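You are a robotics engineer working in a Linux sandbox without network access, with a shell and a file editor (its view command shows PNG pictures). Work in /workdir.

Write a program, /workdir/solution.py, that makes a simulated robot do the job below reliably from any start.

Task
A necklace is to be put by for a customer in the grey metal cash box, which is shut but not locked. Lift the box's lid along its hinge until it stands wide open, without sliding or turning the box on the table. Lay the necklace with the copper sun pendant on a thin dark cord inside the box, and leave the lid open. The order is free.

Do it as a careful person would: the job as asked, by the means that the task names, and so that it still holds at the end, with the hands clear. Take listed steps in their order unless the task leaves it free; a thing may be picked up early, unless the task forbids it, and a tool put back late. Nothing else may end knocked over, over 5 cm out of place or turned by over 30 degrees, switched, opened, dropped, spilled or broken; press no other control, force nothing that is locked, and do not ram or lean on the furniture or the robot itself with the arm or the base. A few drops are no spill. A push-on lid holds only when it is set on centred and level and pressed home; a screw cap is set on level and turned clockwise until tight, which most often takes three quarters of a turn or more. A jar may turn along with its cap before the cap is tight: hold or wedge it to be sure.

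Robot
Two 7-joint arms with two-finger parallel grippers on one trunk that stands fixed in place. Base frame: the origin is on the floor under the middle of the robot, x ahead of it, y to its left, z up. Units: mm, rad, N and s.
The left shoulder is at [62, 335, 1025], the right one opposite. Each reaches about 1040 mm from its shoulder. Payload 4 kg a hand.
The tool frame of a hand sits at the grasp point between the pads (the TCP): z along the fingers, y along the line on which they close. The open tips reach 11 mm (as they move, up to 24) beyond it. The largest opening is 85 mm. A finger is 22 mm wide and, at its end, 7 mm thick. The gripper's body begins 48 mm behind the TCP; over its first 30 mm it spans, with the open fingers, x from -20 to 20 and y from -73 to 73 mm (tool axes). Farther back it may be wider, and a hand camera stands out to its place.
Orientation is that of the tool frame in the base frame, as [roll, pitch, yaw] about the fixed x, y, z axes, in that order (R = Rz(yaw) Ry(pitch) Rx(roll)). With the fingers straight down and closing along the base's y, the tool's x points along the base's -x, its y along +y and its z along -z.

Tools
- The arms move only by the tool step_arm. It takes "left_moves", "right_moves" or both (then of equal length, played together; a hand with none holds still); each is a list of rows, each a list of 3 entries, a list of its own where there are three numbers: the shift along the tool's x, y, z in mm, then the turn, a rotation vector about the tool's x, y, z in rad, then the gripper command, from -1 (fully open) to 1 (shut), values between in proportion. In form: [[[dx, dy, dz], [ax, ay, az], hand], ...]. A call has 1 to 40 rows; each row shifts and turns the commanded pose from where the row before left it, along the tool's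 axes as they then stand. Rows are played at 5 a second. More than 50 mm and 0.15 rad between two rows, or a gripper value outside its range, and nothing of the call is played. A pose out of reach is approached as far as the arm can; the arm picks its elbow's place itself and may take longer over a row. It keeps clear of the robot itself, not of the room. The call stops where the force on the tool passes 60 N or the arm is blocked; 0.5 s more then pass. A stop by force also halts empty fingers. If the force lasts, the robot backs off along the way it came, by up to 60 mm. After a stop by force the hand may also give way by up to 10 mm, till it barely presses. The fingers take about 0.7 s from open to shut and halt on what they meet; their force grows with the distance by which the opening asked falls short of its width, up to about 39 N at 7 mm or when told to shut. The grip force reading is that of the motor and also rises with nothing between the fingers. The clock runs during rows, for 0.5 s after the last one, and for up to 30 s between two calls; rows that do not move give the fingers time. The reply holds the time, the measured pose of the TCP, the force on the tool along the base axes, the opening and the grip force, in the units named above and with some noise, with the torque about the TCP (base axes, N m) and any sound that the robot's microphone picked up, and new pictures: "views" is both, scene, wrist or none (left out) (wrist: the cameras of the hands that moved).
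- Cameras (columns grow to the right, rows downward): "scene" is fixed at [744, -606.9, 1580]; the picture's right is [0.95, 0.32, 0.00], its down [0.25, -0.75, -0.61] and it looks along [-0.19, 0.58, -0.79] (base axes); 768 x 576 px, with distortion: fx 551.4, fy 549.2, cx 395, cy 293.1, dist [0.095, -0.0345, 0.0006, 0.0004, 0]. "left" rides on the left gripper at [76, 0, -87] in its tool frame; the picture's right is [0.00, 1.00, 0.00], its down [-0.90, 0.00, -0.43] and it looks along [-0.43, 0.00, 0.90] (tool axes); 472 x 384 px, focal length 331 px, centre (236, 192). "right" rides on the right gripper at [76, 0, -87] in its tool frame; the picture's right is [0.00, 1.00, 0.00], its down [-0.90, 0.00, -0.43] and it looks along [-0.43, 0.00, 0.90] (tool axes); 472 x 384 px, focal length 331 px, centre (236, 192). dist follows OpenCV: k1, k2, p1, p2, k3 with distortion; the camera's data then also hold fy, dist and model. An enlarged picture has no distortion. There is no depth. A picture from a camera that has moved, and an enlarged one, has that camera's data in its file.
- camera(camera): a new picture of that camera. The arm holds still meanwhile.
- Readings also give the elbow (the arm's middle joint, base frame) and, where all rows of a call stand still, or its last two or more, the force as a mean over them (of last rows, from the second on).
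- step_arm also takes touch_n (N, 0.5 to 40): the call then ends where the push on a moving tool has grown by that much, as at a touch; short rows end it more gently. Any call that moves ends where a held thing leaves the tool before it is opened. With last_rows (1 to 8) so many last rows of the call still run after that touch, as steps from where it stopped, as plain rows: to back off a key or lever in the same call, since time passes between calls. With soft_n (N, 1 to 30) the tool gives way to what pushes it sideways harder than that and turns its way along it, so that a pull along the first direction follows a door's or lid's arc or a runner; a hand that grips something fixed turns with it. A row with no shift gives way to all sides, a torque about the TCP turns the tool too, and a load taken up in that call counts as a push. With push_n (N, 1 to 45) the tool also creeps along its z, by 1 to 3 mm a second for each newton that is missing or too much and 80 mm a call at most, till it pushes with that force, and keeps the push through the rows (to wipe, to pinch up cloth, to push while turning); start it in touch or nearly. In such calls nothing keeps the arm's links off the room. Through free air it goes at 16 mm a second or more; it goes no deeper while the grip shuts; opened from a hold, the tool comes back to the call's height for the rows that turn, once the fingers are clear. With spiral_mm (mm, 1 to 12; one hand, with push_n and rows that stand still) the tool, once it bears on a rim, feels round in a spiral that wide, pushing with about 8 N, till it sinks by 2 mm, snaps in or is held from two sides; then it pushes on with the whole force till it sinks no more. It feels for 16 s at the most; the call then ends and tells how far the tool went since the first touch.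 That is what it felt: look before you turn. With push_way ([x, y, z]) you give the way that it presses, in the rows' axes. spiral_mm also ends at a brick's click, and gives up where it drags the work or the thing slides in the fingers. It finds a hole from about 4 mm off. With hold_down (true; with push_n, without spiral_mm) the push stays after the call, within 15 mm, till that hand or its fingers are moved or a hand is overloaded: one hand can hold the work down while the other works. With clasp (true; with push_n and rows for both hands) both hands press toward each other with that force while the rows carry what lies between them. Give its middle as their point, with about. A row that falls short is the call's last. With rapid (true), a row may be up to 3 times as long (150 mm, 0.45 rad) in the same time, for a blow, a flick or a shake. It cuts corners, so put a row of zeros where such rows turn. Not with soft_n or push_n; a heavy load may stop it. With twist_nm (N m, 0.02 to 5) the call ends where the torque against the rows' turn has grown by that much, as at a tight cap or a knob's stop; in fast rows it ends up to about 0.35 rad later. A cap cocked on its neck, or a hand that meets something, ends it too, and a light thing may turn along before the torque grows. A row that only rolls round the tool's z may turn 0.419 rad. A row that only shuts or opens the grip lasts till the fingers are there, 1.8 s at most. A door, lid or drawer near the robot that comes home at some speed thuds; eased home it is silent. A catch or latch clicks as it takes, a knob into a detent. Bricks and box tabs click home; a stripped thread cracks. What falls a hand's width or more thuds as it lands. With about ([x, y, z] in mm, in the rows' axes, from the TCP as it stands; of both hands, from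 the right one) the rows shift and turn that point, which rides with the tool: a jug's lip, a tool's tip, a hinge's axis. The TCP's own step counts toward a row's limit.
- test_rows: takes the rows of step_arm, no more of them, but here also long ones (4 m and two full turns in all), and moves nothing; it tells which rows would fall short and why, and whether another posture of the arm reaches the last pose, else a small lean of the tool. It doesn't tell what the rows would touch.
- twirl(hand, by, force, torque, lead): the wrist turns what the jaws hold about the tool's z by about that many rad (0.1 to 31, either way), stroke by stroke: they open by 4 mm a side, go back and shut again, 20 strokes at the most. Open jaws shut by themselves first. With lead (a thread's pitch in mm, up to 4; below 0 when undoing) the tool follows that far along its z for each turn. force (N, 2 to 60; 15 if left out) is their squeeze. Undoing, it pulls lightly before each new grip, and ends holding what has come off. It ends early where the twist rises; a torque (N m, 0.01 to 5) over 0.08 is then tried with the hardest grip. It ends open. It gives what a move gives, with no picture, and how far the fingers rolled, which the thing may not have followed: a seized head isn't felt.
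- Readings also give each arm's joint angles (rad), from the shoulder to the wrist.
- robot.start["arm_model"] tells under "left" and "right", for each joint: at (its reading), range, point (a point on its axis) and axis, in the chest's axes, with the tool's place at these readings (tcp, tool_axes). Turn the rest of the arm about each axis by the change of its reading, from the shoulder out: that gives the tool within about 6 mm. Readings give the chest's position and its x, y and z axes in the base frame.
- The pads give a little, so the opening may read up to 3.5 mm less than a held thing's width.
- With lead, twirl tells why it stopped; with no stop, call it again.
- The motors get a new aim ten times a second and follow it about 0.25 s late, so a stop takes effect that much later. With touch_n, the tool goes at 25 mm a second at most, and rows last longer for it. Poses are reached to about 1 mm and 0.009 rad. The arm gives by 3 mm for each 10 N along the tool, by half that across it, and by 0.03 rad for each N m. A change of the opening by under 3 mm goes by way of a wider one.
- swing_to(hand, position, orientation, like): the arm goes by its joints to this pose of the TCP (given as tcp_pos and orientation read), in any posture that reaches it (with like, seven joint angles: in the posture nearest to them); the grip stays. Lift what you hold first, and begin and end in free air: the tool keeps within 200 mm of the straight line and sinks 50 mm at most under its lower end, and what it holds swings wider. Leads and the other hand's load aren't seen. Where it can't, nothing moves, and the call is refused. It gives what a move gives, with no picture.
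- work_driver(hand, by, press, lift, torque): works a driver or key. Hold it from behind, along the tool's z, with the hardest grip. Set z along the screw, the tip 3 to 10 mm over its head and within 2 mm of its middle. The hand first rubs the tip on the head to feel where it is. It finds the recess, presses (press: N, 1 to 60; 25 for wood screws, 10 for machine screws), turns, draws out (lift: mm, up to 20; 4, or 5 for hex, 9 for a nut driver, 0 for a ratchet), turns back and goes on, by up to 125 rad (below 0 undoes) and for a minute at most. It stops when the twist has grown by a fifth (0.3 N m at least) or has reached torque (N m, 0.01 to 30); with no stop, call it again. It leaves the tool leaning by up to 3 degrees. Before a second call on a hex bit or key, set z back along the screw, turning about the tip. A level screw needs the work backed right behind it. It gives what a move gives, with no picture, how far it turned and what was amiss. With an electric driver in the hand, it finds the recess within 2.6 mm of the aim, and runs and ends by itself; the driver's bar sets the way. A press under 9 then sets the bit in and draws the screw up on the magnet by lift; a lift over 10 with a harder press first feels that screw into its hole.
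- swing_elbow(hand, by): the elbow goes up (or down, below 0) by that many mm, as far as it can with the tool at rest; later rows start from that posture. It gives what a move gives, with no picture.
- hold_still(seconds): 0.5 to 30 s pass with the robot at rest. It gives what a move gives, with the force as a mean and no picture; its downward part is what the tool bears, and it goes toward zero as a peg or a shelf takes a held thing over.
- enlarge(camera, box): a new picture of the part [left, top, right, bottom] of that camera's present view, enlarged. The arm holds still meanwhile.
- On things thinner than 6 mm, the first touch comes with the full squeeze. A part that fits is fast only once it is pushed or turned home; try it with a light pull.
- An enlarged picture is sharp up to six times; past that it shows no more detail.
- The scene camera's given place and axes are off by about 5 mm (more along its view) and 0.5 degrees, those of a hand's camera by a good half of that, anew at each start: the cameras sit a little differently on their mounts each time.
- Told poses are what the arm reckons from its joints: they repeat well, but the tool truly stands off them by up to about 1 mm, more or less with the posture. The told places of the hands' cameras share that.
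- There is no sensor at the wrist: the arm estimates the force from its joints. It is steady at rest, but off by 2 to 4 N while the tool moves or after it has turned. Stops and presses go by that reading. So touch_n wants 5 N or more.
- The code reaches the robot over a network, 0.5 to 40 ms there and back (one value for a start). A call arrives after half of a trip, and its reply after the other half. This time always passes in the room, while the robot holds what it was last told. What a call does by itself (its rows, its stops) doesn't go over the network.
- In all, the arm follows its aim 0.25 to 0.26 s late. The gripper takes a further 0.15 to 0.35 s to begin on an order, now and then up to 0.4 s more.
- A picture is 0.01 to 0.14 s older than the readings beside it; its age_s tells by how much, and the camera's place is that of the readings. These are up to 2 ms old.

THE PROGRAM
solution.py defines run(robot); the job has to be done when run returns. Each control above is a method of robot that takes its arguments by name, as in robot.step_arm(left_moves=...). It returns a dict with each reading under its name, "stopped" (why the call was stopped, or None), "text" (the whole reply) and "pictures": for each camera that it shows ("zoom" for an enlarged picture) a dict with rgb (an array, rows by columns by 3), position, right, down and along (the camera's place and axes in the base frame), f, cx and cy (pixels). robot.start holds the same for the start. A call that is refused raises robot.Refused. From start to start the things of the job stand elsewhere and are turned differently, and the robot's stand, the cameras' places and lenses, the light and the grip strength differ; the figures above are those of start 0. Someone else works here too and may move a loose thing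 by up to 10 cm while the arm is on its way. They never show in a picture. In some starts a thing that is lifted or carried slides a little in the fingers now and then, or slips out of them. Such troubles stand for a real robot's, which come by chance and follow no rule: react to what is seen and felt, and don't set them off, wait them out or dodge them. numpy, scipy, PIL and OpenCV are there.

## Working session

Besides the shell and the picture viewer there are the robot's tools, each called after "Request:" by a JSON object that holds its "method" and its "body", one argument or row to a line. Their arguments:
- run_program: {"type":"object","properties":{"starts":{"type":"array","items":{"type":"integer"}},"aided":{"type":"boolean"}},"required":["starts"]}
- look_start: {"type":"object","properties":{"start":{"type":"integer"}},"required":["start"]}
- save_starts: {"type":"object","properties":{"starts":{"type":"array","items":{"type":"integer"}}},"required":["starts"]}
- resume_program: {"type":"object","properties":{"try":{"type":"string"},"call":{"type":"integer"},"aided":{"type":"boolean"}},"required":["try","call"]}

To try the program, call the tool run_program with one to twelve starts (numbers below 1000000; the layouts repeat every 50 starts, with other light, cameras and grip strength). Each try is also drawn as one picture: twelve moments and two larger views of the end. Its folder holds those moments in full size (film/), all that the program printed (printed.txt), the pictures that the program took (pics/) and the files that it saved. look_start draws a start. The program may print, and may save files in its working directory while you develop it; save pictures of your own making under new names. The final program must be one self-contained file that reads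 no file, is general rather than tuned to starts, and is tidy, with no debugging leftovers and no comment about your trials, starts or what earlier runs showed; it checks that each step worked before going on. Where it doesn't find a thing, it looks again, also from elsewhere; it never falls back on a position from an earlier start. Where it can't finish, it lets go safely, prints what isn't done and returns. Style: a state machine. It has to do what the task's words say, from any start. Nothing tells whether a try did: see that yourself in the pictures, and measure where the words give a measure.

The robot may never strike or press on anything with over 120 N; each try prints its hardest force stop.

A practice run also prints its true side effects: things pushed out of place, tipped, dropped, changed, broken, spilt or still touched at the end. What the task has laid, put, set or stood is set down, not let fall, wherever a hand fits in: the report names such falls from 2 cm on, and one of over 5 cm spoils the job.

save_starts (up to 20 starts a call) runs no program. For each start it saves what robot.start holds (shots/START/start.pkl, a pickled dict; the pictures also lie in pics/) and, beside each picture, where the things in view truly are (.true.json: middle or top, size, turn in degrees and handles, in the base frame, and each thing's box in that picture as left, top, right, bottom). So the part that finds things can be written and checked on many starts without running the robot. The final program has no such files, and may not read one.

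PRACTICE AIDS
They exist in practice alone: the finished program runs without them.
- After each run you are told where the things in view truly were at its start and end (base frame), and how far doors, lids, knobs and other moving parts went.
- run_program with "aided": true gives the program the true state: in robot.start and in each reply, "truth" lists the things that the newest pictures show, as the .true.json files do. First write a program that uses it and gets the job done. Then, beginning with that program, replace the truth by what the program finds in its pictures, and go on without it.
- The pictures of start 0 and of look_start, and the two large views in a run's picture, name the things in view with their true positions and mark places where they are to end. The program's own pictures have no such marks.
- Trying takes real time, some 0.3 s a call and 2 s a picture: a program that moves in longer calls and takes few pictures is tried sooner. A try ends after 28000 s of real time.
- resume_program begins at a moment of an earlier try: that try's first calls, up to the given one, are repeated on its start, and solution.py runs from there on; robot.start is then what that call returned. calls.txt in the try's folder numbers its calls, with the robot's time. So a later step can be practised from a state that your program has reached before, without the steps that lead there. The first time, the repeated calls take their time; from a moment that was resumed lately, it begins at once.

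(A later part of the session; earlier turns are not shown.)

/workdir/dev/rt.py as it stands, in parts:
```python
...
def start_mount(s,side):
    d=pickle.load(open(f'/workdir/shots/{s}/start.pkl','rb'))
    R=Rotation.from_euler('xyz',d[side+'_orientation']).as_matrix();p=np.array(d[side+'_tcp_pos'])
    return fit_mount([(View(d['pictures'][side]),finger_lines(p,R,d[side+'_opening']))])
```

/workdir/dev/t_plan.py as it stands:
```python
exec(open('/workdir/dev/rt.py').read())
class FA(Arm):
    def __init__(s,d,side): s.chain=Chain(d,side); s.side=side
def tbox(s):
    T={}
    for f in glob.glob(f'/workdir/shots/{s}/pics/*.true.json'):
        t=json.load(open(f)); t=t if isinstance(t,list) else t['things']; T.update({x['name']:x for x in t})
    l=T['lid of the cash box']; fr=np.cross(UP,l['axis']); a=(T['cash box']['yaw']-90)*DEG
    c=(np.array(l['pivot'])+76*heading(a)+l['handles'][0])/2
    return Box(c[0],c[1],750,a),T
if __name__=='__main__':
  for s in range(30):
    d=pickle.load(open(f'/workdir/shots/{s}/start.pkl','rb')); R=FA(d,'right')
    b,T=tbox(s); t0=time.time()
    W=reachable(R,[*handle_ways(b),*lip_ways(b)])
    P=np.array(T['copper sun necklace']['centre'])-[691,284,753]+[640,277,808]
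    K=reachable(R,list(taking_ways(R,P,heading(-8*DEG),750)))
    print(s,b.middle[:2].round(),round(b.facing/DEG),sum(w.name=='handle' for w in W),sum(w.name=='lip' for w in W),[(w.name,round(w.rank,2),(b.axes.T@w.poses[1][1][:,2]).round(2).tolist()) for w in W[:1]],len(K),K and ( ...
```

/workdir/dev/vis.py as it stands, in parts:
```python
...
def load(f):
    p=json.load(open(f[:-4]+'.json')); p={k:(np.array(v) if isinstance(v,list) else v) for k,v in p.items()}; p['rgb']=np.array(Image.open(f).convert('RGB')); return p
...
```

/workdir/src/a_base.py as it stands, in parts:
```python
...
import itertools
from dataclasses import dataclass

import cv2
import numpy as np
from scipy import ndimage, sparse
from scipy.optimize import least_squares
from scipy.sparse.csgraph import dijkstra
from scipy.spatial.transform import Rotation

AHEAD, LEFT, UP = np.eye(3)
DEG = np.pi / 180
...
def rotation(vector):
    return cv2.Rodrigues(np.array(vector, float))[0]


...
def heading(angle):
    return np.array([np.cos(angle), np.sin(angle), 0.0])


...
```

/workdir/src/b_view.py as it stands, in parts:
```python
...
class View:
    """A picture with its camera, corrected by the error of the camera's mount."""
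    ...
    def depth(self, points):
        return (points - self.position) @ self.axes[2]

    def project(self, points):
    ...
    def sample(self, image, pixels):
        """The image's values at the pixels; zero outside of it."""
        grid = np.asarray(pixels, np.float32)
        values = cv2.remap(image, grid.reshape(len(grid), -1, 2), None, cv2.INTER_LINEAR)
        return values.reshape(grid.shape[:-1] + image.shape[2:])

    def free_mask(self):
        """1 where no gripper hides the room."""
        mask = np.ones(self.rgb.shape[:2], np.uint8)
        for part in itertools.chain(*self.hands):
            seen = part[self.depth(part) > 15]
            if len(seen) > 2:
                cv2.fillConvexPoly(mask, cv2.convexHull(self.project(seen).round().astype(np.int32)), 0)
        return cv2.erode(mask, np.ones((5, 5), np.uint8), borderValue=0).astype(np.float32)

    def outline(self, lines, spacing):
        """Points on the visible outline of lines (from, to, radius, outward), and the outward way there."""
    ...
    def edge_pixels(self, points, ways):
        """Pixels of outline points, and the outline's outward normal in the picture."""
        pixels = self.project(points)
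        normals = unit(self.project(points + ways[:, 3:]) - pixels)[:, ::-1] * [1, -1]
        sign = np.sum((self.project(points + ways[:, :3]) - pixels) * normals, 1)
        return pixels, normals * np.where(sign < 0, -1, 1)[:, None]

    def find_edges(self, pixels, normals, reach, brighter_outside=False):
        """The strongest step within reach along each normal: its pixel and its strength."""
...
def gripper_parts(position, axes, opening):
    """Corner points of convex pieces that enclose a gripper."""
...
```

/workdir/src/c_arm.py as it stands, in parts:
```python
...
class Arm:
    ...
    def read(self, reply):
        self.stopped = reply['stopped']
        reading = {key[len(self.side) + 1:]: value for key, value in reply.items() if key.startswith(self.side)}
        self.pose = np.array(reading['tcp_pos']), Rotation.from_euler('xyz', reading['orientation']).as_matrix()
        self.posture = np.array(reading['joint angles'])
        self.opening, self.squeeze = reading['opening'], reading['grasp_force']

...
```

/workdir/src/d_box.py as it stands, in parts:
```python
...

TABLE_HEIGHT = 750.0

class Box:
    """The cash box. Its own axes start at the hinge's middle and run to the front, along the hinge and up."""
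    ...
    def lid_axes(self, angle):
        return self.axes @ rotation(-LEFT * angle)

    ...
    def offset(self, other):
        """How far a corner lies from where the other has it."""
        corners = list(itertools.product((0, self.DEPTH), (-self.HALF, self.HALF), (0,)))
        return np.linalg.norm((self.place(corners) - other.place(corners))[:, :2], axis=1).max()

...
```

View /tmp/m.png

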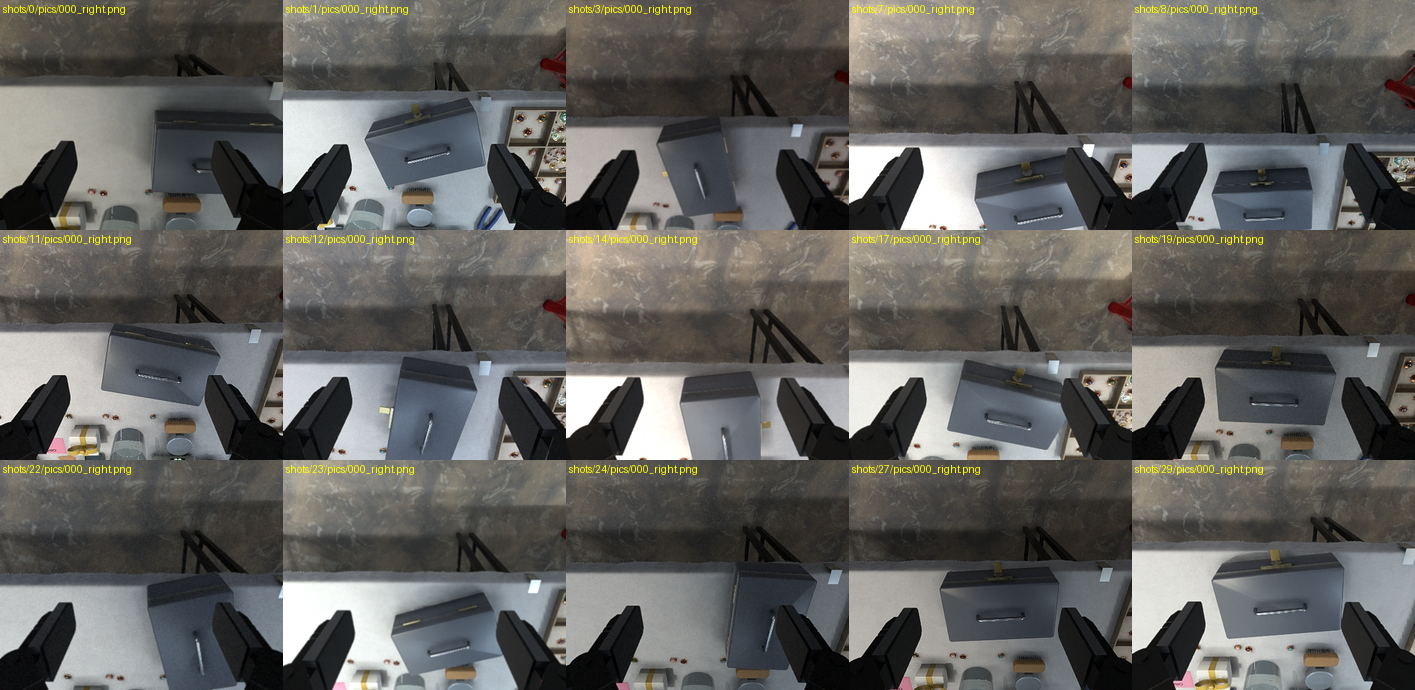

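```bash
cd /workdir && cat > src/e_seebox.py <<'E'

def box_blocks(box, angle):
    """The box as blocks: (lid angle, lowest corner, highest corner)."""
    low, high = np.array([1, -Box.HALF, -Box.WALL]), np.array([Box.DEPTH, Box.HALF, Box.LID])
    if angle < 2 * DEG:
        return [(0.0, low, high)]
    return [(0.0, low, high * [1, 1, 0]), (angle, low * [1, 1, 0], high)]


def in_sight(view, box, angle, points):
    """Which points neither the box nor a gripper hides."""
    seen = (view.sample(view.free, view.project(points)) > 0.99) & (view.depth(points) > 30)
    for tilt, low, high in box_blocks(box, angle):
        eye = box.local(view.position, tilt)
        rays = box.local(points, tilt) - eye + 1e-9
        near, far = (low + 1.5 - eye) / rays, (high - 1.5 - eye) / rays
        enter, leave = np.minimum(near, far).max(1), np.maximum(near, far).min(1)
        seen &= ~((enter < leave) & (enter < 1) & (leave > 0))
    return seen


def box_edges(view, box, angle):
    """Visible points of the box's edges in its own axes, their ways for edge_pixels, and their weights."""
    found = []
    for tilt, low, high in box_blocks(box, angle):
        eye = box.local(view.position, tilt)
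        for along, signs in itertools.product(range(3), itertools.product((-1, 1), repeat=2)):
            out = np.insert(signs, along, 0)
            start = np.where(out > 0, high, low)
            facing = np.sum((eye - start) * out > 0)
            if facing:
                radius = EDGE_RADIUS if out[2] == 0 or start[2] > 1 else 0.0
                start = start - out * radius * (1 if facing == 1 else 0.3)
                run = np.eye(3)[along]
                ends = box.place([start + 5 * run, start + run * (high - low - 5)], tilt)
                line = (*ends, radius if facing == 1 else 0, box.lid_axes(tilt) @ out)
                points, ways = view.outline([line], 5.0)
                found.append(np.column_stack([points, ways, np.full(len(points), 1.0 if facing == 1 else 0.4)]))
    found = np.vstack(found)
    found = found[in_sight(view, box, angle, found[:, :3])]
    return box.local(found[:, :3]), found[:, 3:9], found[:, 9]


def edge_support(view, box, angle):
    """How much of the box's edges shows as a step in the picture, and how much of them is in sight."""
    local, ways, weights = box_edges(view, box, angle)
    if not len(local):
        return np.zeros(2)
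    strength = view.find_edges(*view.edge_pixels(box.place(local), ways), 2)[1]
    return np.array([weights @ np.clip(strength / 0.1 - 0.3, 0, 1), weights.sum()])


def fit_box(views, box, angle, reaches=(10, 5, 2.5), height_doubt=2.0):
    """The box moved onto the edges that the views show, and the share of its edges that were found."""
    first = box.values
    for reach in reaches:
        marks = []
        for view in views:
            local, ways, weights = box_edges(view, box, angle)
            if len(local):
                pixels, normals = view.edge_pixels(box.place(local), ways)
                edges, strength = view.find_edges(pixels, normals, reach)
                marks.append((view, local, edges, normals, weights * np.clip(strength / 0.2 - 0.15, 0, 1)))

        def misfit(values):
            terms = [(values - first) / [30, 30, height_doubt / 4, 0.3]]
            for view, local, edges, normals, weights in marks:
                off = ((view.project(Box(*values).place(local)) - edges) * normals).sum(1)
                terms.append(weights * off / np.sqrt(1 + (3 * off / reach) ** 2) ** 0.8)
            return np.concatenate(terms)

        box = Box(*least_squares(misfit, box.values, x_scale=[1, 1, 1, 0.01], max_nfev=12).x)
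    found, sighted = sum(edge_support(view, box, angle) for view in views)
    return box, found / (sighted + 10)


def box_guesses(views, table, shut, count=6):
    """Likely poses of the box, by its outline in the views laid out flat at the height of its top."""
    cell, size, middle = 2.5, 440, np.array([750.0, -200.0])
    offsets = (np.arange(size) - size / 2) * cell
    flat = middle + np.dstack(np.meshgrid(offsets, offsets))
    layers = []
    for view in views:
        pixels = view.project(np.dstack([flat, np.full((size, size), table + Box.WALL + shut * (Box.LID - 1))]))
        shade = cv2.GaussianBlur(view.sample(view.log, pixels).mean(2), (0, 0), 1.0)
        free = cv2.erode(view.sample(view.free, pixels), np.ones((5, 5), np.uint8))
        layers.append((*np.gradient(shade)[::-1], free))
    bare = sum(free * (0.5 - np.tanh(np.hypot(dx, dy) / 0.03)) for dx, dy, free in layers)
    deep, long, guesses = round(75 / cell), round(Box.HALF / cell), []
    for facing in np.arange(0, 180, 3):
        turn = cv2.getRotationMatrix2D((size / 2, size / 2), float(facing), 1)

        def summed(image, width, height):
            return cv2.blur(cv2.warpAffine(image.astype(np.float32), turn, (size, size)), (width, height))

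        def steps(normal):
            return sum(free * (np.tanh(np.abs(dx * normal[0] + dy * normal[1]) / 0.04) - 0.35) for dx, dy, free in layers)

        sides = summed(steps(heading(facing * DEG)), 3, 2 * long + 1)
        ends = summed(steps(heading((facing + 90) * DEG)), 2 * deep + 1, 3)
        score = (np.roll(sides, deep, 1) + np.roll(sides, -deep, 1) + 0.7 * (np.roll(ends, long, 0) + np.roll(ends, -long, 0))
                 + 4 * summed(bare, 2 * deep - 7, 2 * long - 7))
        for _ in range(3):
            row, column = np.unravel_index(score.argmax(), score.shape)
            place = middle + rotation(UP * facing * DEG)[:2, :2] @ [offsets[column], offsets[row]]
            guesses.append((score[row, column], Box(*place, table, facing * DEG)))
            cv2.circle(score, (int(column), int(row)), 6, -9.0, -1)
    chosen = []
    for _, box in sorted(guesses, key=lambda guess: -guess[0]):
        if len(chosen) < count and all(box.offset(other) > 14 for other in chosen):
            chosen.append(box)
    return chosen


def brass_evidence(view, box):
    """How well the brass key, lip and hinges of the shut box show where this pose has them."""
    yellow = view.log[..., 1] - view.log[..., 2] - 0.5 * np.abs(view.log[..., 0] - view.log[..., 1] - 0.1)
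    parts = [([(r, a, -16) for r in (170, 174, 178) for a in (-4, 0, 4)], 24, 1.0),
             ([(155, a, 5) for a in range(-24, 25, 6)], 62, 0.6)]
    parts += [([(-1, side * 66 + a, 0) for a in range(-12, 13, 3)], 40, 0.3) for side in (-1, 1)]
    total = 0.0
    for points, aside, weight in parts:
        rows = [box.place(points + LEFT * shift) for shift in (0, -aside, aside)]
        seen = np.all([in_sight(view, box, 0, row) for row in rows], 0)
        here, left, right = (view.sample(yellow, view.project(row)) for row in rows)
        total += weight * np.mean(seen * (np.clip((here - np.maximum(left, right)) / 0.15, 0, 1) - 0.3))
    return total


def find_shut_box(views, table):
    """The shut box as the first view shows it, the share of its edges found, and how sure its front is."""
    fits = [fit_box(views[:1], guess, 0) for guess in box_guesses(views, table, True)]
    box, share = max(fits, key=lambda fit: edge_support(views[0], fit[0], 0) @ [1, -0.6])
    turned = Box(*box.values + [0, 0, 0, np.pi])
    lead = brass_evidence(views[0], box) - brass_evidence(views[0], turned)
    return (box if lead > 0 else turned), share, abs(lead)


def lid_angle(view, box):
    """The angle at which the lid's edges show best."""
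    angles = np.arange(0, 103, 1.5) * DEG
    return angles[np.argmax([edge_support(view, box, angle) @ [1, -0.5] for angle in angles])]

E
sed -i 's/^TABLE_HEIGHT = 750.0/TABLE_HEIGHT = 750.0\nEDGE_RADIUS = 2.0/' src/d_box.py
python3 - <<'E'
s=open('/workdir/src/b_view.py').read()
s=s.replace("    def free_mask(self):","    @cached_property\n    def free(self):")
open('/workdir/src/b_view.py','w').write(s)
s=open('/workdir/src/a_base.py').read()
s=s.replace("from dataclasses import dataclass\n","from dataclasses import dataclass\nfrom functools import cached_property\n").replace("from scipy import ndimage, sparse\n","").replace("from scipy.sparse.csgraph import dijkstra\n","")
open('/workdir/src/a_base.py','w').write(s)
E
cat > dev/t_box.py <<'E'
__name__='x'
exec(open('/workdir/dev/t_plan.py').read())
for s in range(30):
    d=pickle.load(open(f'/workdir/shots/{s}/start.pkl','rb'))
    hands=[gripper_parts(np.array(d[k+'_tcp_pos']),Rotation.from_euler('xyz',d[k+'_orientation']).as_matrix(),85) for k in('left','right')]
    v=View(d['pictures']['right'],start_mount(s,'right'),hands); sc=View(d['pictures']['scene'],None,hands)
    b,_=tbox(s); t0=time.time()
    f,sh,lead=find_shut_box([v,sc],750)
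    e=f.values-b.values; e[3]=(e[3]/DEG+180)%360-180
    print(s,e.round(1),round(sh,2),round(lead,2),round(lid_angle(v,f)/DEG),round(time.time()-t0,1),end=' | ' if s%2==0 else '\n')
E
python3 dev/t_box.py
```

```text
0 [0.2 9.6 0.2 0.1] 0.77 0.65 0 0.7 | 1 [ 1.3 -0.5  0.5  0.1] 0.94 1.3 0 0.7
2 [ 1.3 -0.  -0.4  0.1] 0.94 0.89 0 0.6 | 3 [-0.6 -0.3 -0.6 -0.3] 0.78 1.5 0 0.7
4 [ 1.9  1.3 -0.3 -0.2] 0.77 0.54 0 0.7 | 5 [1.9 2.  0.8 0.3] 0.92 1.01 3 0.7
6 [2.  0.  0.1 0.2] 0.91 0.51 6 0.6 | 7 [ 3.  -0.4  0.2  0.3] 0.88 1.02 0 0.6
8 [2.2 3.1 0.  0. ] 0.94 1.3 0 0.6 | 9 [1.4 0.  0.2 0. ] 0.92 1.3 0 0.6
10 [-1.1  0.9 -0.4 -0.6] 0.92 1.3 0 0.7 | 11 [1.2 0.6 0.1 0.1] 0.93 0.84 0 0.7
12 [ 0.9 -0.   0.  -0.1] 0.91 1.47 3 0.7 | 13 [-1.3  0.7 -0.9  0. ] 0.92 1.3 0 0.7
14 [ 0.2  0.9 -0.5  0.1] 0.9 1.11 0 0.7 | 15 [-0.  -0.  -0.6 -0.1] 0.94 1.3 0 0.7
16 [ 0.8 -1.6 -0.3 -0.2] 0.93 1.3 0 0.6 | 17 [ 2.4 -0.3  0.5  0.4] 0.91 1.2 0 0.7
18 [ 0.3  2.6 -0.2  0.8] 0.93 0.87 3 0.7 | 19 [ 0.9 -0.9 -0.   0.5] 0.94 1.29 0 0.6
20 [ 1.   1.6  0.1 -0.1] 0.91 0.61 0 0.7 | 21 [ 0.8 -0.1  0.1  0.4] 0.89 1.3 0 0.6
22 [  24.8 -410.2   -0.  -106.4] 0.06 0.0 0 0.6 | 23 [ 0.2 -1.4 -0.6 -0.4] 0.92 0.86 0 0.6
24 [ 0.6  3.4 -0.2 -0.5] 0.76 0.78 4 0.7 | 25 [-1.5  1.1 -0.7  0.3] 0.9 0.88 0 0.7
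26 [ 0.2 -0.9 -0.4 -0.5] 0.93 1.3 0 0.8 | 27 [-0.2  0.4  0.2  0.3] 0.94 1.3 0 0.7
28 [2.5 1.  0.3 0.8] 0.92 1.3 0 0.8 | 29 [-0.1 -0.1 -0.1  0.2] 0.93 1.3 0 0.8
```

```bash
cd /workdir && ls && wc -l src/*.py dev/*.py && cat src/a_base.py src/b_view.py
```

```text
__pycache__
dev
pics
runs
shots
solution.py
src
start0
   47 src/a_base.py
  143 src/b_view.py
  180 src/c_arm.py
   45 src/d_box.py
  143 src/e_seebox.py
  111 src/g_plan.py
   10 dev/crop.py
   11 dev/dbg.py
   16 dev/geo.py
   18 dev/kin.py
   60 dev/lib0.py
   14 dev/mont.py
   22 dev/rt.py
   10 dev/t_box.py
   20 dev/t_cal.py
   18 dev/t_plan.py
    9 dev/tab.py
   26 dev/trial.py
   20 dev/vis.py
   32 dev/x1.py
   22 dev/x2.py
   16 dev/x3.py
  993 total
"""Open the cash box and lay the copper sun necklace in it.

Units are mm, rad and N, in the robot's base frame unless said otherwise.
"""
import itertools
from dataclasses import dataclass
from functools import cached_property

import cv2
import numpy as np
from scipy.optimize import least_squares
from scipy.spatial.transform import Rotation

AHEAD, LEFT, UP = np.eye(3)
DEG = np.pi / 180


# ---------------------------------------------------------------- geometry

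def unit(v):
    v = np.asarray(v, float)
    return v / np.maximum(np.linalg.norm(v, axis=-1, keepdims=True), 1e-9)


def rotation(vector):
    return cv2.Rodrigues(np.array(vector, float))[0]


def rotation_vector(matrix):
    return Rotation.from_matrix(matrix).as_rotvec()


def heading(angle):
    return np.array([np.cos(angle), np.sin(angle), 0.0])


def tool_frame(z, x):
    """Tool axes with the fingers along z and the camera on the side of x."""
    z = unit(z)
    x = unit(x - z * np.dot(x, z))
    return np.column_stack([x, np.cross(z, x), z])


def finger_reach(opening):
    """How far the fingertips stand beyond the TCP; they swing on 57 mm links."""
    return np.sqrt(57.15 ** 2 - (opening / 2 - 6) ** 2) - 33.0


# ---------------------------------------------------------------- pictures

class View:
    """A picture with its camera, corrected by the error of the camera's mount."""

    def __init__(self, picture, mount=None, hands=()):
        self.picture = picture
        self.rgb = np.asarray(picture['rgb'], np.float32)
        self.size = np.array(self.rgb.shape[1::-1])
        self.focal = np.array([picture['f'], picture.get('fy', picture['f'])])
        self.centre = np.array([picture['cx'], picture['cy']]) - 0.5
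        self.hands = hands
        self.log = np.log(self.rgb + 12)
        self.remount(np.zeros(6) if mount is None else mount)

    def remount(self, mount):
        axes = np.array([self.picture[k] for k in ('right', 'down', 'along')], float)
        self.position = np.asarray(self.picture['position'], float) + mount[:3] @ axes
        self.axes = rotation(mount[3:]).T @ axes

    def depth(self, points):
        return (points - self.position) @ self.axes[2]

    def project(self, points):
        local = (np.asarray(points, float) - self.position) @ self.axes.T
        flat = local[..., :2] / np.maximum(local[..., 2:], 1.0)
        if 'dist' in self.picture:
            k1, k2, p1, p2, k3 = self.picture['dist']
            x, y = flat[..., 0], flat[..., 1]
            r = np.minimum(x * x + y * y, 1.5)
            gain = 1 + r * (k1 + r * (k2 + r * k3))
            flat = np.stack([x * gain + 2 * p1 * x * y + p2 * (r + 2 * x * x),
                             y * gain + p1 * (r + 2 * y * y) + 2 * p2 * x * y], -1)
        return self.centre + self.focal * flat

    def ray(self, pixel):
        return unit(np.append((np.asarray(pixel) - self.centre) / self.focal, 1) @ self.axes)

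    def sample(self, image, pixels):
        """The image's values at the pixels; zero outside of it."""
        grid = np.asarray(pixels, np.float32)
        values = cv2.remap(image, grid.reshape(len(grid), -1, 2), None, cv2.INTER_LINEAR)
        return values.reshape(grid.shape[:-1] + image.shape[2:])

    @cached_property
    def free(self):
        """1 where no gripper hides the room."""
        mask = np.ones(self.rgb.shape[:2], np.uint8)
        for part in itertools.chain(*self.hands):
            seen = part[self.depth(part) > 15]
            if len(seen) > 2:
                cv2.fillConvexPoly(mask, cv2.convexHull(self.project(seen).round().astype(np.int32)), 0)
        return cv2.erode(mask, np.ones((5, 5), np.uint8), borderValue=0).astype(np.float32)

    def outline(self, lines, spacing):
        """Points on the visible outline of lines (from, to, radius, outward), and the outward way there."""
        points, outward = [], []
        for start, end, radius, side in lines:
            count = max(2, int(np.linalg.norm(end - start) / spacing + 0.01))
            along = start + np.outer((np.arange(count) + 0.5) / count, end - start)
            normal = unit(np.cross(end - start, start - self.position))
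            normal = normal if normal @ side >= 0 else -normal
            points.append(along + radius * normal)
            outward.append(np.tile(np.concatenate([normal, unit(end - start)]), (count, 1)))
        return np.vstack(points), np.vstack(outward)

    def edge_pixels(self, points, ways):
        """Pixels of outline points, and the outline's outward normal in the picture."""
        pixels = self.project(points)
        normals = unit(self.project(points + ways[:, 3:]) - pixels)[:, ::-1] * [1, -1]
        sign = np.sum((self.project(points + ways[:, :3]) - pixels) * normals, 1)
        return pixels, normals * np.where(sign < 0, -1, 1)[:, None]

    def find_edges(self, pixels, normals, reach, brighter_outside=False):
        """The strongest step within reach along each normal: its pixel and its strength."""
        steps = np.arange(-reach - 1, reach + 1.01, 0.5)
        tangents = normals[:, ::-1] * [1, -1]
        grid = (pixels[:, None, None] + steps[None, :, None, None] * normals[:, None, None]
                + np.array([-1.5, 0, 1.5])[None, None, :, None] * tangents[:, None, None])
        profile = self.sample(self.rgb, grid).mean((2, 3))
        rise = profile[:, 4:] - profile[:, :-4]
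        rise = np.maximum(rise, 0) if brighter_outside else np.abs(rise)
        best = np.clip(rise.argmax(1), 1, rise.shape[1] - 2)
        low, top, high = (rise[np.arange(len(rise)), best + k] for k in (-1, 0, 1))
        fine = np.clip((high - low) / np.maximum(2 * (2 * top - low - high), 1e-3), -1, 1)
        strength = np.where(top >= np.maximum(low, high), top / (profile.mean(1) + 15), 0)
        return pixels + (steps[best + 2] + 0.5 * fine)[:, None] * normals, strength


def finger_lines(position, axes, opening):
    """The edges of the two pads that a hand's own camera sees against the room."""
    tip, lines = finger_reach(opening), []
    for side in (-1, 1):
        inner, outer = side * opening / 2, side * (opening / 2 + 7)
        lines += [((6.5, inner, tip), (-6.5, inner, tip), 0, (0, -side, 1)),
                  ((-10, inner, tip - 5), (-10, inner, tip - 28), 0, (-1, -side, 0)),
                  ((7.8, inner + side, tip - 3), (7.8, outer - side, tip - 3), 3, (1, 0, 1))]
    return [(position + axes @ a, position + axes @ b, radius, axes @ out) for a, b, radius, out in lines]


def gripper_parts(position, axes, opening):
    """Corner points of convex pieces that enclose a gripper."""
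    tip, half, parts = finger_reach(opening), opening / 2, []
    for side in (-1, 1):
        pad = [(half - 0.5, tip + 0.5), (half + 8, tip + 0.5), (half + 8, tip - 40), (half - 0.5, tip - 40)]
        back = [(half, tip - 8), (half + 8, tip - 8), (half + 15, tip - 16), (half + 20, tip - 40), (half, tip - 40)]
        links = [(half, tip - 36), (half + 22, tip - 34), (half / 2 + 54, -45), (half / 2 + 54, -60), (half / 2, -60)]
        for shape, width in ((pad, 11.5), (back, 9), (links, 20)):
            parts.append([(x, side * y, z) for x in (-width, width) for y, z in shape])
    return [position + np.array(part) @ axes.T for part in parts]


def fit_mount(shots):
    """The error of a hand camera's mount, from where the pads show in (view, pad edges) pairs."""
    first, lines = shots[0]
    shade = cv2.GaussianBlur(np.mean([view.log.mean(2) for view, _ in shots], 0), (0, 0), 1.5)
    slope = np.dstack(np.gradient(shade)[::-1])
    first.remount(np.zeros(6))
    points, ways = first.outline(lines, 1.0)
    normals = first.edge_pixels(points, ways)[1]
    shifts = np.array(list(itertools.product(np.arange(-8, 8.1, 0.8), repeat=3)))
    rise = (first.sample(slope, first.project(points - (shifts @ first.axes)[:, None])) * normals).sum(2)
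    mount = np.append(shifts[np.tanh(rise / 0.1).sum(1).argmax()], np.zeros(3))
    for reach in (3, 2):
        found = []
        for view, lines in shots:
            view.remount(mount)
            pixels, normals = view.edge_pixels(*view.outline(lines, 1.0))
            edges, strength = view.find_edges(pixels, normals, reach, brighter_outside=True)
            found.append((edges, normals, np.clip(strength / 0.4, 0, 1)))

        def misfit(guess):
            terms = [guess / [2.5, 2.5, 3.5, 0.002, 0.002, 0.004]]
            for (view, lines), (edges, normals, weight) in zip(shots, found):
                view.remount(guess)
                off = ((view.project(view.outline(lines, 1.0)[0]) - edges) * normals).sum(1)
                terms.append(weight * np.arcsinh(off / 0.3) * 0.6 / np.sqrt(len(shots)))
            return np.concatenate(terms)

        mount = least_squares(misfit, mount, x_scale=[1, 1, 1, 0.01, 0.01, 0.01]).x
    return mount
```

```bash
cd /workdir && cat src/c_arm.py src/d_box.py
```

```text
# ---------------------------------------------------------------- arms

HAND_LENGTH = 310.0        # from the wrist's centre to the TCP
OPEN, SHUT = 85.0, 0.0


class Failed(Exception):
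    """A step did not work out."""


class Chain:
    """The kinematics of one arm, for many postures at once."""

    def __init__(self, start, side):
        model = start['arm_model'][side]
        origin, chest = np.array(start['chest position']), np.array(start['chest axes'])
        self.rest, self.limits = np.array(model['at']), np.array(model['range']).T
        self.points, self.axes = model['point'] @ chest + origin, unit(model['axis'] @ chest)
        self.tcp, self.tool = model['tcp'] @ chest + origin, (model['tool_axes'] @ chest).T
        self.shoulder = self.points[1]

    def forward(self, postures):
        """TCP, tool axes, and a point and the axis of each joint."""
        turn, shift, points, axes = np.eye(3)[None], np.zeros((len(postures), 3)), [], []
        for point, axis, angles in zip(self.points, self.axes, (postures - self.rest).T):
            points.append(turn @ point + shift)
            turn = turn @ Rotation.from_rotvec(np.outer(angles, axis)).as_matrix()
            axes.append(turn @ axis)
            shift = points[-1] - turn @ point
        return turn @ self.tcp + shift, turn @ self.tool, np.stack(points, 1), np.stack(axes, 1)

    def solve(self, postures, positions, tools, rounds):
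        """Postures for the poses, drawn away from the joints' limits, and the room that they leave."""
        low, high = self.limits
        for _ in range(rounds):
            tcp, tool, points, axes = self.forward(postures)
            error = np.hstack([(positions - tcp) / 300, rotation_vector(tools @ tool.swapaxes(1, 2))])
            jacobian = np.dstack([np.cross(axes, tcp[:, None] - points) / 300, axes]).swapaxes(1, 2)
            inverse = np.linalg.solve(jacobian @ jacobian.swapaxes(1, 2) + 1e-3 * np.eye(6), jacobian)
            share = (2 * postures - low - high) / (high - low)
            wish = -0.3 * share * [0, 0, 1, 0, 0.2, 0, 0] - 0.15 * share ** 7
            rest = error - np.einsum('nij,nj->ni', jacobian, wish)
            step = wish + np.einsum('nij,ni->nj', inverse, rest)
            postures = np.clip(postures + step / np.maximum(1, 2 * np.abs(step).max(1, keepdims=True)), low, high)
        room = np.minimum(postures - low - [0, 0, 0, 0.15, 0, 0, 0], high - postures).min(1)
        return postures, room - 10 * np.maximum(np.linalg.norm(error, axis=1) - 0.015, 0)

    def rate(self, paths, posture=None):
        """For each path of poses: the least room (rad) to a joint's limit, and the posture to begin in."""
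        seeds = [posture] if posture is not None else [
            (self.rest[0], 0.7, 0, 1.4, 0, bend, roll) for bend in (1.0, -0.7) for roll in (-2, 0, 2)]
        postures, room, first = np.tile(seeds, (len(paths), 1)), np.inf, None
        for poses in zip(*paths):
            positions, tools = (np.repeat(part, len(seeds), 0) for part in zip(*poses))
            postures, here = self.solve(postures, positions, tools, 25 if first is None else 6)
            room = np.minimum(room, here)
            first = postures if first is None else first
        ease = (np.minimum(room, 0.3) - 0.02 * np.abs(first[:, [2, 4]]).sum(1)).reshape(len(paths), -1)
        best = ease.argmax(1) + len(seeds) * np.arange(len(paths))
        return room[best], first[best]

    def within_reach(self, position, tool, longest=690.0):
        """The pose, leant about the TCP as little as lets the wrist be neither too near nor too far."""
        line = position - self.shoulder
        span = np.linalg.norm(line)
        wrist = np.linalg.norm(line - HAND_LENGTH * tool[:, 2])
        now, wanted = (np.arccos(np.clip((span ** 2 + HAND_LENGTH ** 2 - d ** 2) / (2 * span * HAND_LENGTH), -1, 1))
                       for d in (wrist, np.clip(wrist, 390, longest)))
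        return position, rotation(unit(np.cross(line, tool[:, 2])) * (wanted - now)) @ tool


def between(first, last, step, turn):
    """Poses that lead from the first to the last in steps no longer than given."""
    shift, swing = last[0] - first[0], rotation_vector(first[1].T @ last[1])
    count = max(1, int(np.ceil(max(np.linalg.norm(shift) / step, np.linalg.norm(swing) / turn))))
    return [(first[0] + shift * k / count, first[1] @ rotation(swing * k / count)) for k in range(1, count + 1)]


class Arm:
    """One arm: its latest readings, its moves and its camera."""

    def __init__(self, robot, side):
        self.robot, self.side, self.chain = robot, side, Chain(robot.start, side)
        self.read(robot.start)
        self.aim, self.width = self.pose, OPEN
        self.shots, self.mount = [], np.zeros(6)
        picture = self.look().picture
        self.eye = (picture['position'] - self.pose[0]) @ self.pose[1]
        self.gaze = picture['along'] @ self.pose[1]

    def read(self, reply):
        self.stopped = reply['stopped']
        reading = {key[len(self.side) + 1:]: value for key, value in reply.items() if key.startswith(self.side)}
        self.pose = np.array(reading['tcp_pos']), Rotation.from_euler('xyz', reading['orientation']).as_matrix()
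        self.posture = np.array(reading['joint angles'])
        self.opening, self.squeeze = reading['opening'], reading['grasp_force']

    def rows(self, poses, step=40.0, turn=0.14):
        """Pairs of a row for step_arm and the pose that it leads to."""
        rows, (position, tool) = [], self.aim
        for goal in poses:
            for pose in between((position, tool), goal, step, turn):
                shift, swing = (pose[0] - position) @ tool, rotation_vector(tool.T @ pose[1])
                rows.append(([shift.tolist(), swing.tolist(), 1 - 2 * self.width / OPEN], pose))
                position, tool = pose
        return rows

    def can_follow(self, poses):
        """Whether the robot itself finds the poses in reach from where it stands."""
        rows = [row for row, _ in self.rows(poses, 400, 1.0)]
        try:
            return 'every row is in reach' in self.robot.test_rows(**{self.side + '_moves': rows})['text']
        except self.robot.Refused:
            return False

    def attempt(self, poses, step=40.0, turn=0.14, pressing=False, **options):
        """Go through the poses; tells whether the last was reached without a stop."""
        rows = self.rows(poses, step, turn)
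        for first in range(0, len(rows), 40):
            moves, aims = zip(*rows[first:first + 40])
            self.read(self.robot.step_arm(**{self.side + '_moves': list(moves)}, **options))
            off = max(np.linalg.norm(self.pose[0] - aims[-1][0]),
                      100 * np.linalg.norm(rotation_vector(self.pose[1].T @ aims[-1][1])))
            self.aim = self.pose if self.stopped or off > (12 if pressing else 1.8) else aims[-1]
            if self.stopped or off > 12:
                return False
        return True

    def move(self, poses, step=40.0, turn=0.14, **options):
        if not self.attempt(poses, step, turn, **options):
            raise Failed(f'the {self.side} arm stopped: {self.stopped or "out of reach"}')

    def shifted(self, shift):
        return self.aim[0] + shift, self.aim[1]

    def grip(self, width, rows=3, pressing=False):
        self.width = width
        self.attempt([self.aim] * rows, pressing=pressing)

    def raised(self, pose, height):
        """The pose lifted to the height, within reach."""
        return self.chain.within_reach(pose[0] + UP * max(0, height - pose[0][2]), pose[1])

    def swing(self, pose, posture):
        """Go through free air to the pose, ending in the posture."""
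        way = between(self.aim, pose, 80, 0.3)
        reached = self.posture[None]
        for position, tool in way:
            reached = self.chain.solve(reached, position[None], tool[None], 6)[0]
        if np.abs(reached - posture).max() < 0.6 and self.can_follow([pose]) and self.attempt([pose]):
            if np.abs(self.posture - posture).max() < 1.0:
                return
        try:
            self.read(self.robot.swing_to(hand=self.side, position=pose[0].tolist(), like=posture.tolist(),
                                          orientation=Rotation.from_matrix(pose[1]).as_euler('xyz').tolist()))
        except self.robot.Refused as refusal:
            if not self.can_follow([pose]):
                raise Failed(f'the {self.side} arm cannot get there: {refusal}') from refusal
        self.aim = self.pose
        if self.stopped:
            raise Failed(f'the {self.side} arm stopped: {self.stopped}')
        self.move([pose])

    def look(self, others=()):
        """A new view from the hand's camera; the first ones with open fingers also fix its mount."""
        picture = self.robot.camera(camera=self.side)['pictures'][self.side]
        if self.opening > 80 and len(self.shots) < 4:
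            self.shots.append((View(picture), finger_lines(*self.pose, self.opening)))
            self.mount = fit_mount(self.shots)
        return View(picture, self.mount, [gripper_parts(*arm.pose, arm.opening) for arm in (self, *others)])

    def enlarged(self, view, point, factor):
        """The part of the present view round the point, enlarged."""
        half = view.size / factor / 2
        middle = np.clip(view.project(point), half, view.size - half)
        box = np.concatenate([middle - half, middle + half]).round().astype(int).tolist()
        picture = self.robot.enlarge(camera=self.side, box=box)['pictures']['zoom']
        return View(picture, self.mount, view.hands)


# ---------------------------------------------------------------- the cash box

TABLE_HEIGHT = 750.0
EDGE_RADIUS = 2.0


class Box:
    """The cash box. Its own axes start at the hinge's middle and run to the front, along the hinge and up."""

    DEPTH, HALF, WALL, LID = 151.0, 125.0, 55.0, 25.5
    BAR = np.array([76.0, 0.0, 44.0])
    WIDE_OPEN = 100 * DEG

    def __init__(self, x, y, table, facing):
        self.values = np.array([x, y, table, facing])
        self.middle, self.table, self.facing = self.values[:3], table, facing
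        self.axes = rotation(UP * facing)
        self.hinge = self.middle + self.axes @ [-76, 0, self.WALL]

    def lid_axes(self, angle):
        return self.axes @ rotation(-LEFT * angle)

    def place(self, points, angle=0.0):
        """Points of the box, or of its lid at that angle, in the base frame."""
        return self.hinge + np.asarray(points, float) @ self.lid_axes(angle).T

    def local(self, points, angle=0.0):
        return (points - self.hinge) @ self.lid_axes(angle)

    def offset(self, other):
        """How far a corner lies from where the other has it."""
        corners = list(itertools.product((0, self.DEPTH), (-self.HALF, self.HALF), (0,)))
        return np.linalg.norm((self.place(corners) - other.place(corners))[:, :2], axis=1).max()

    def clearance(self, points, angle):
        """The distance of each point from the walls and from the lid at that angle."""
        def outside(local, low, high):
            beyond = np.maximum(np.array(low) - local, local - high)
            return np.linalg.norm(np.maximum(beyond, 0), axis=1) + np.minimum(beyond.max(1), 0)

        local = self.local(points)
        walls = np.hypot(outside(local[:, :2], (1, -self.HALF), (self.DEPTH, self.HALF)), np.maximum(local[:, 2], 0))
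        return np.minimum(walls, outside(self.local(points, angle), (1, -self.HALF, 0), (self.DEPTH, self.HALF, self.LID)))
```

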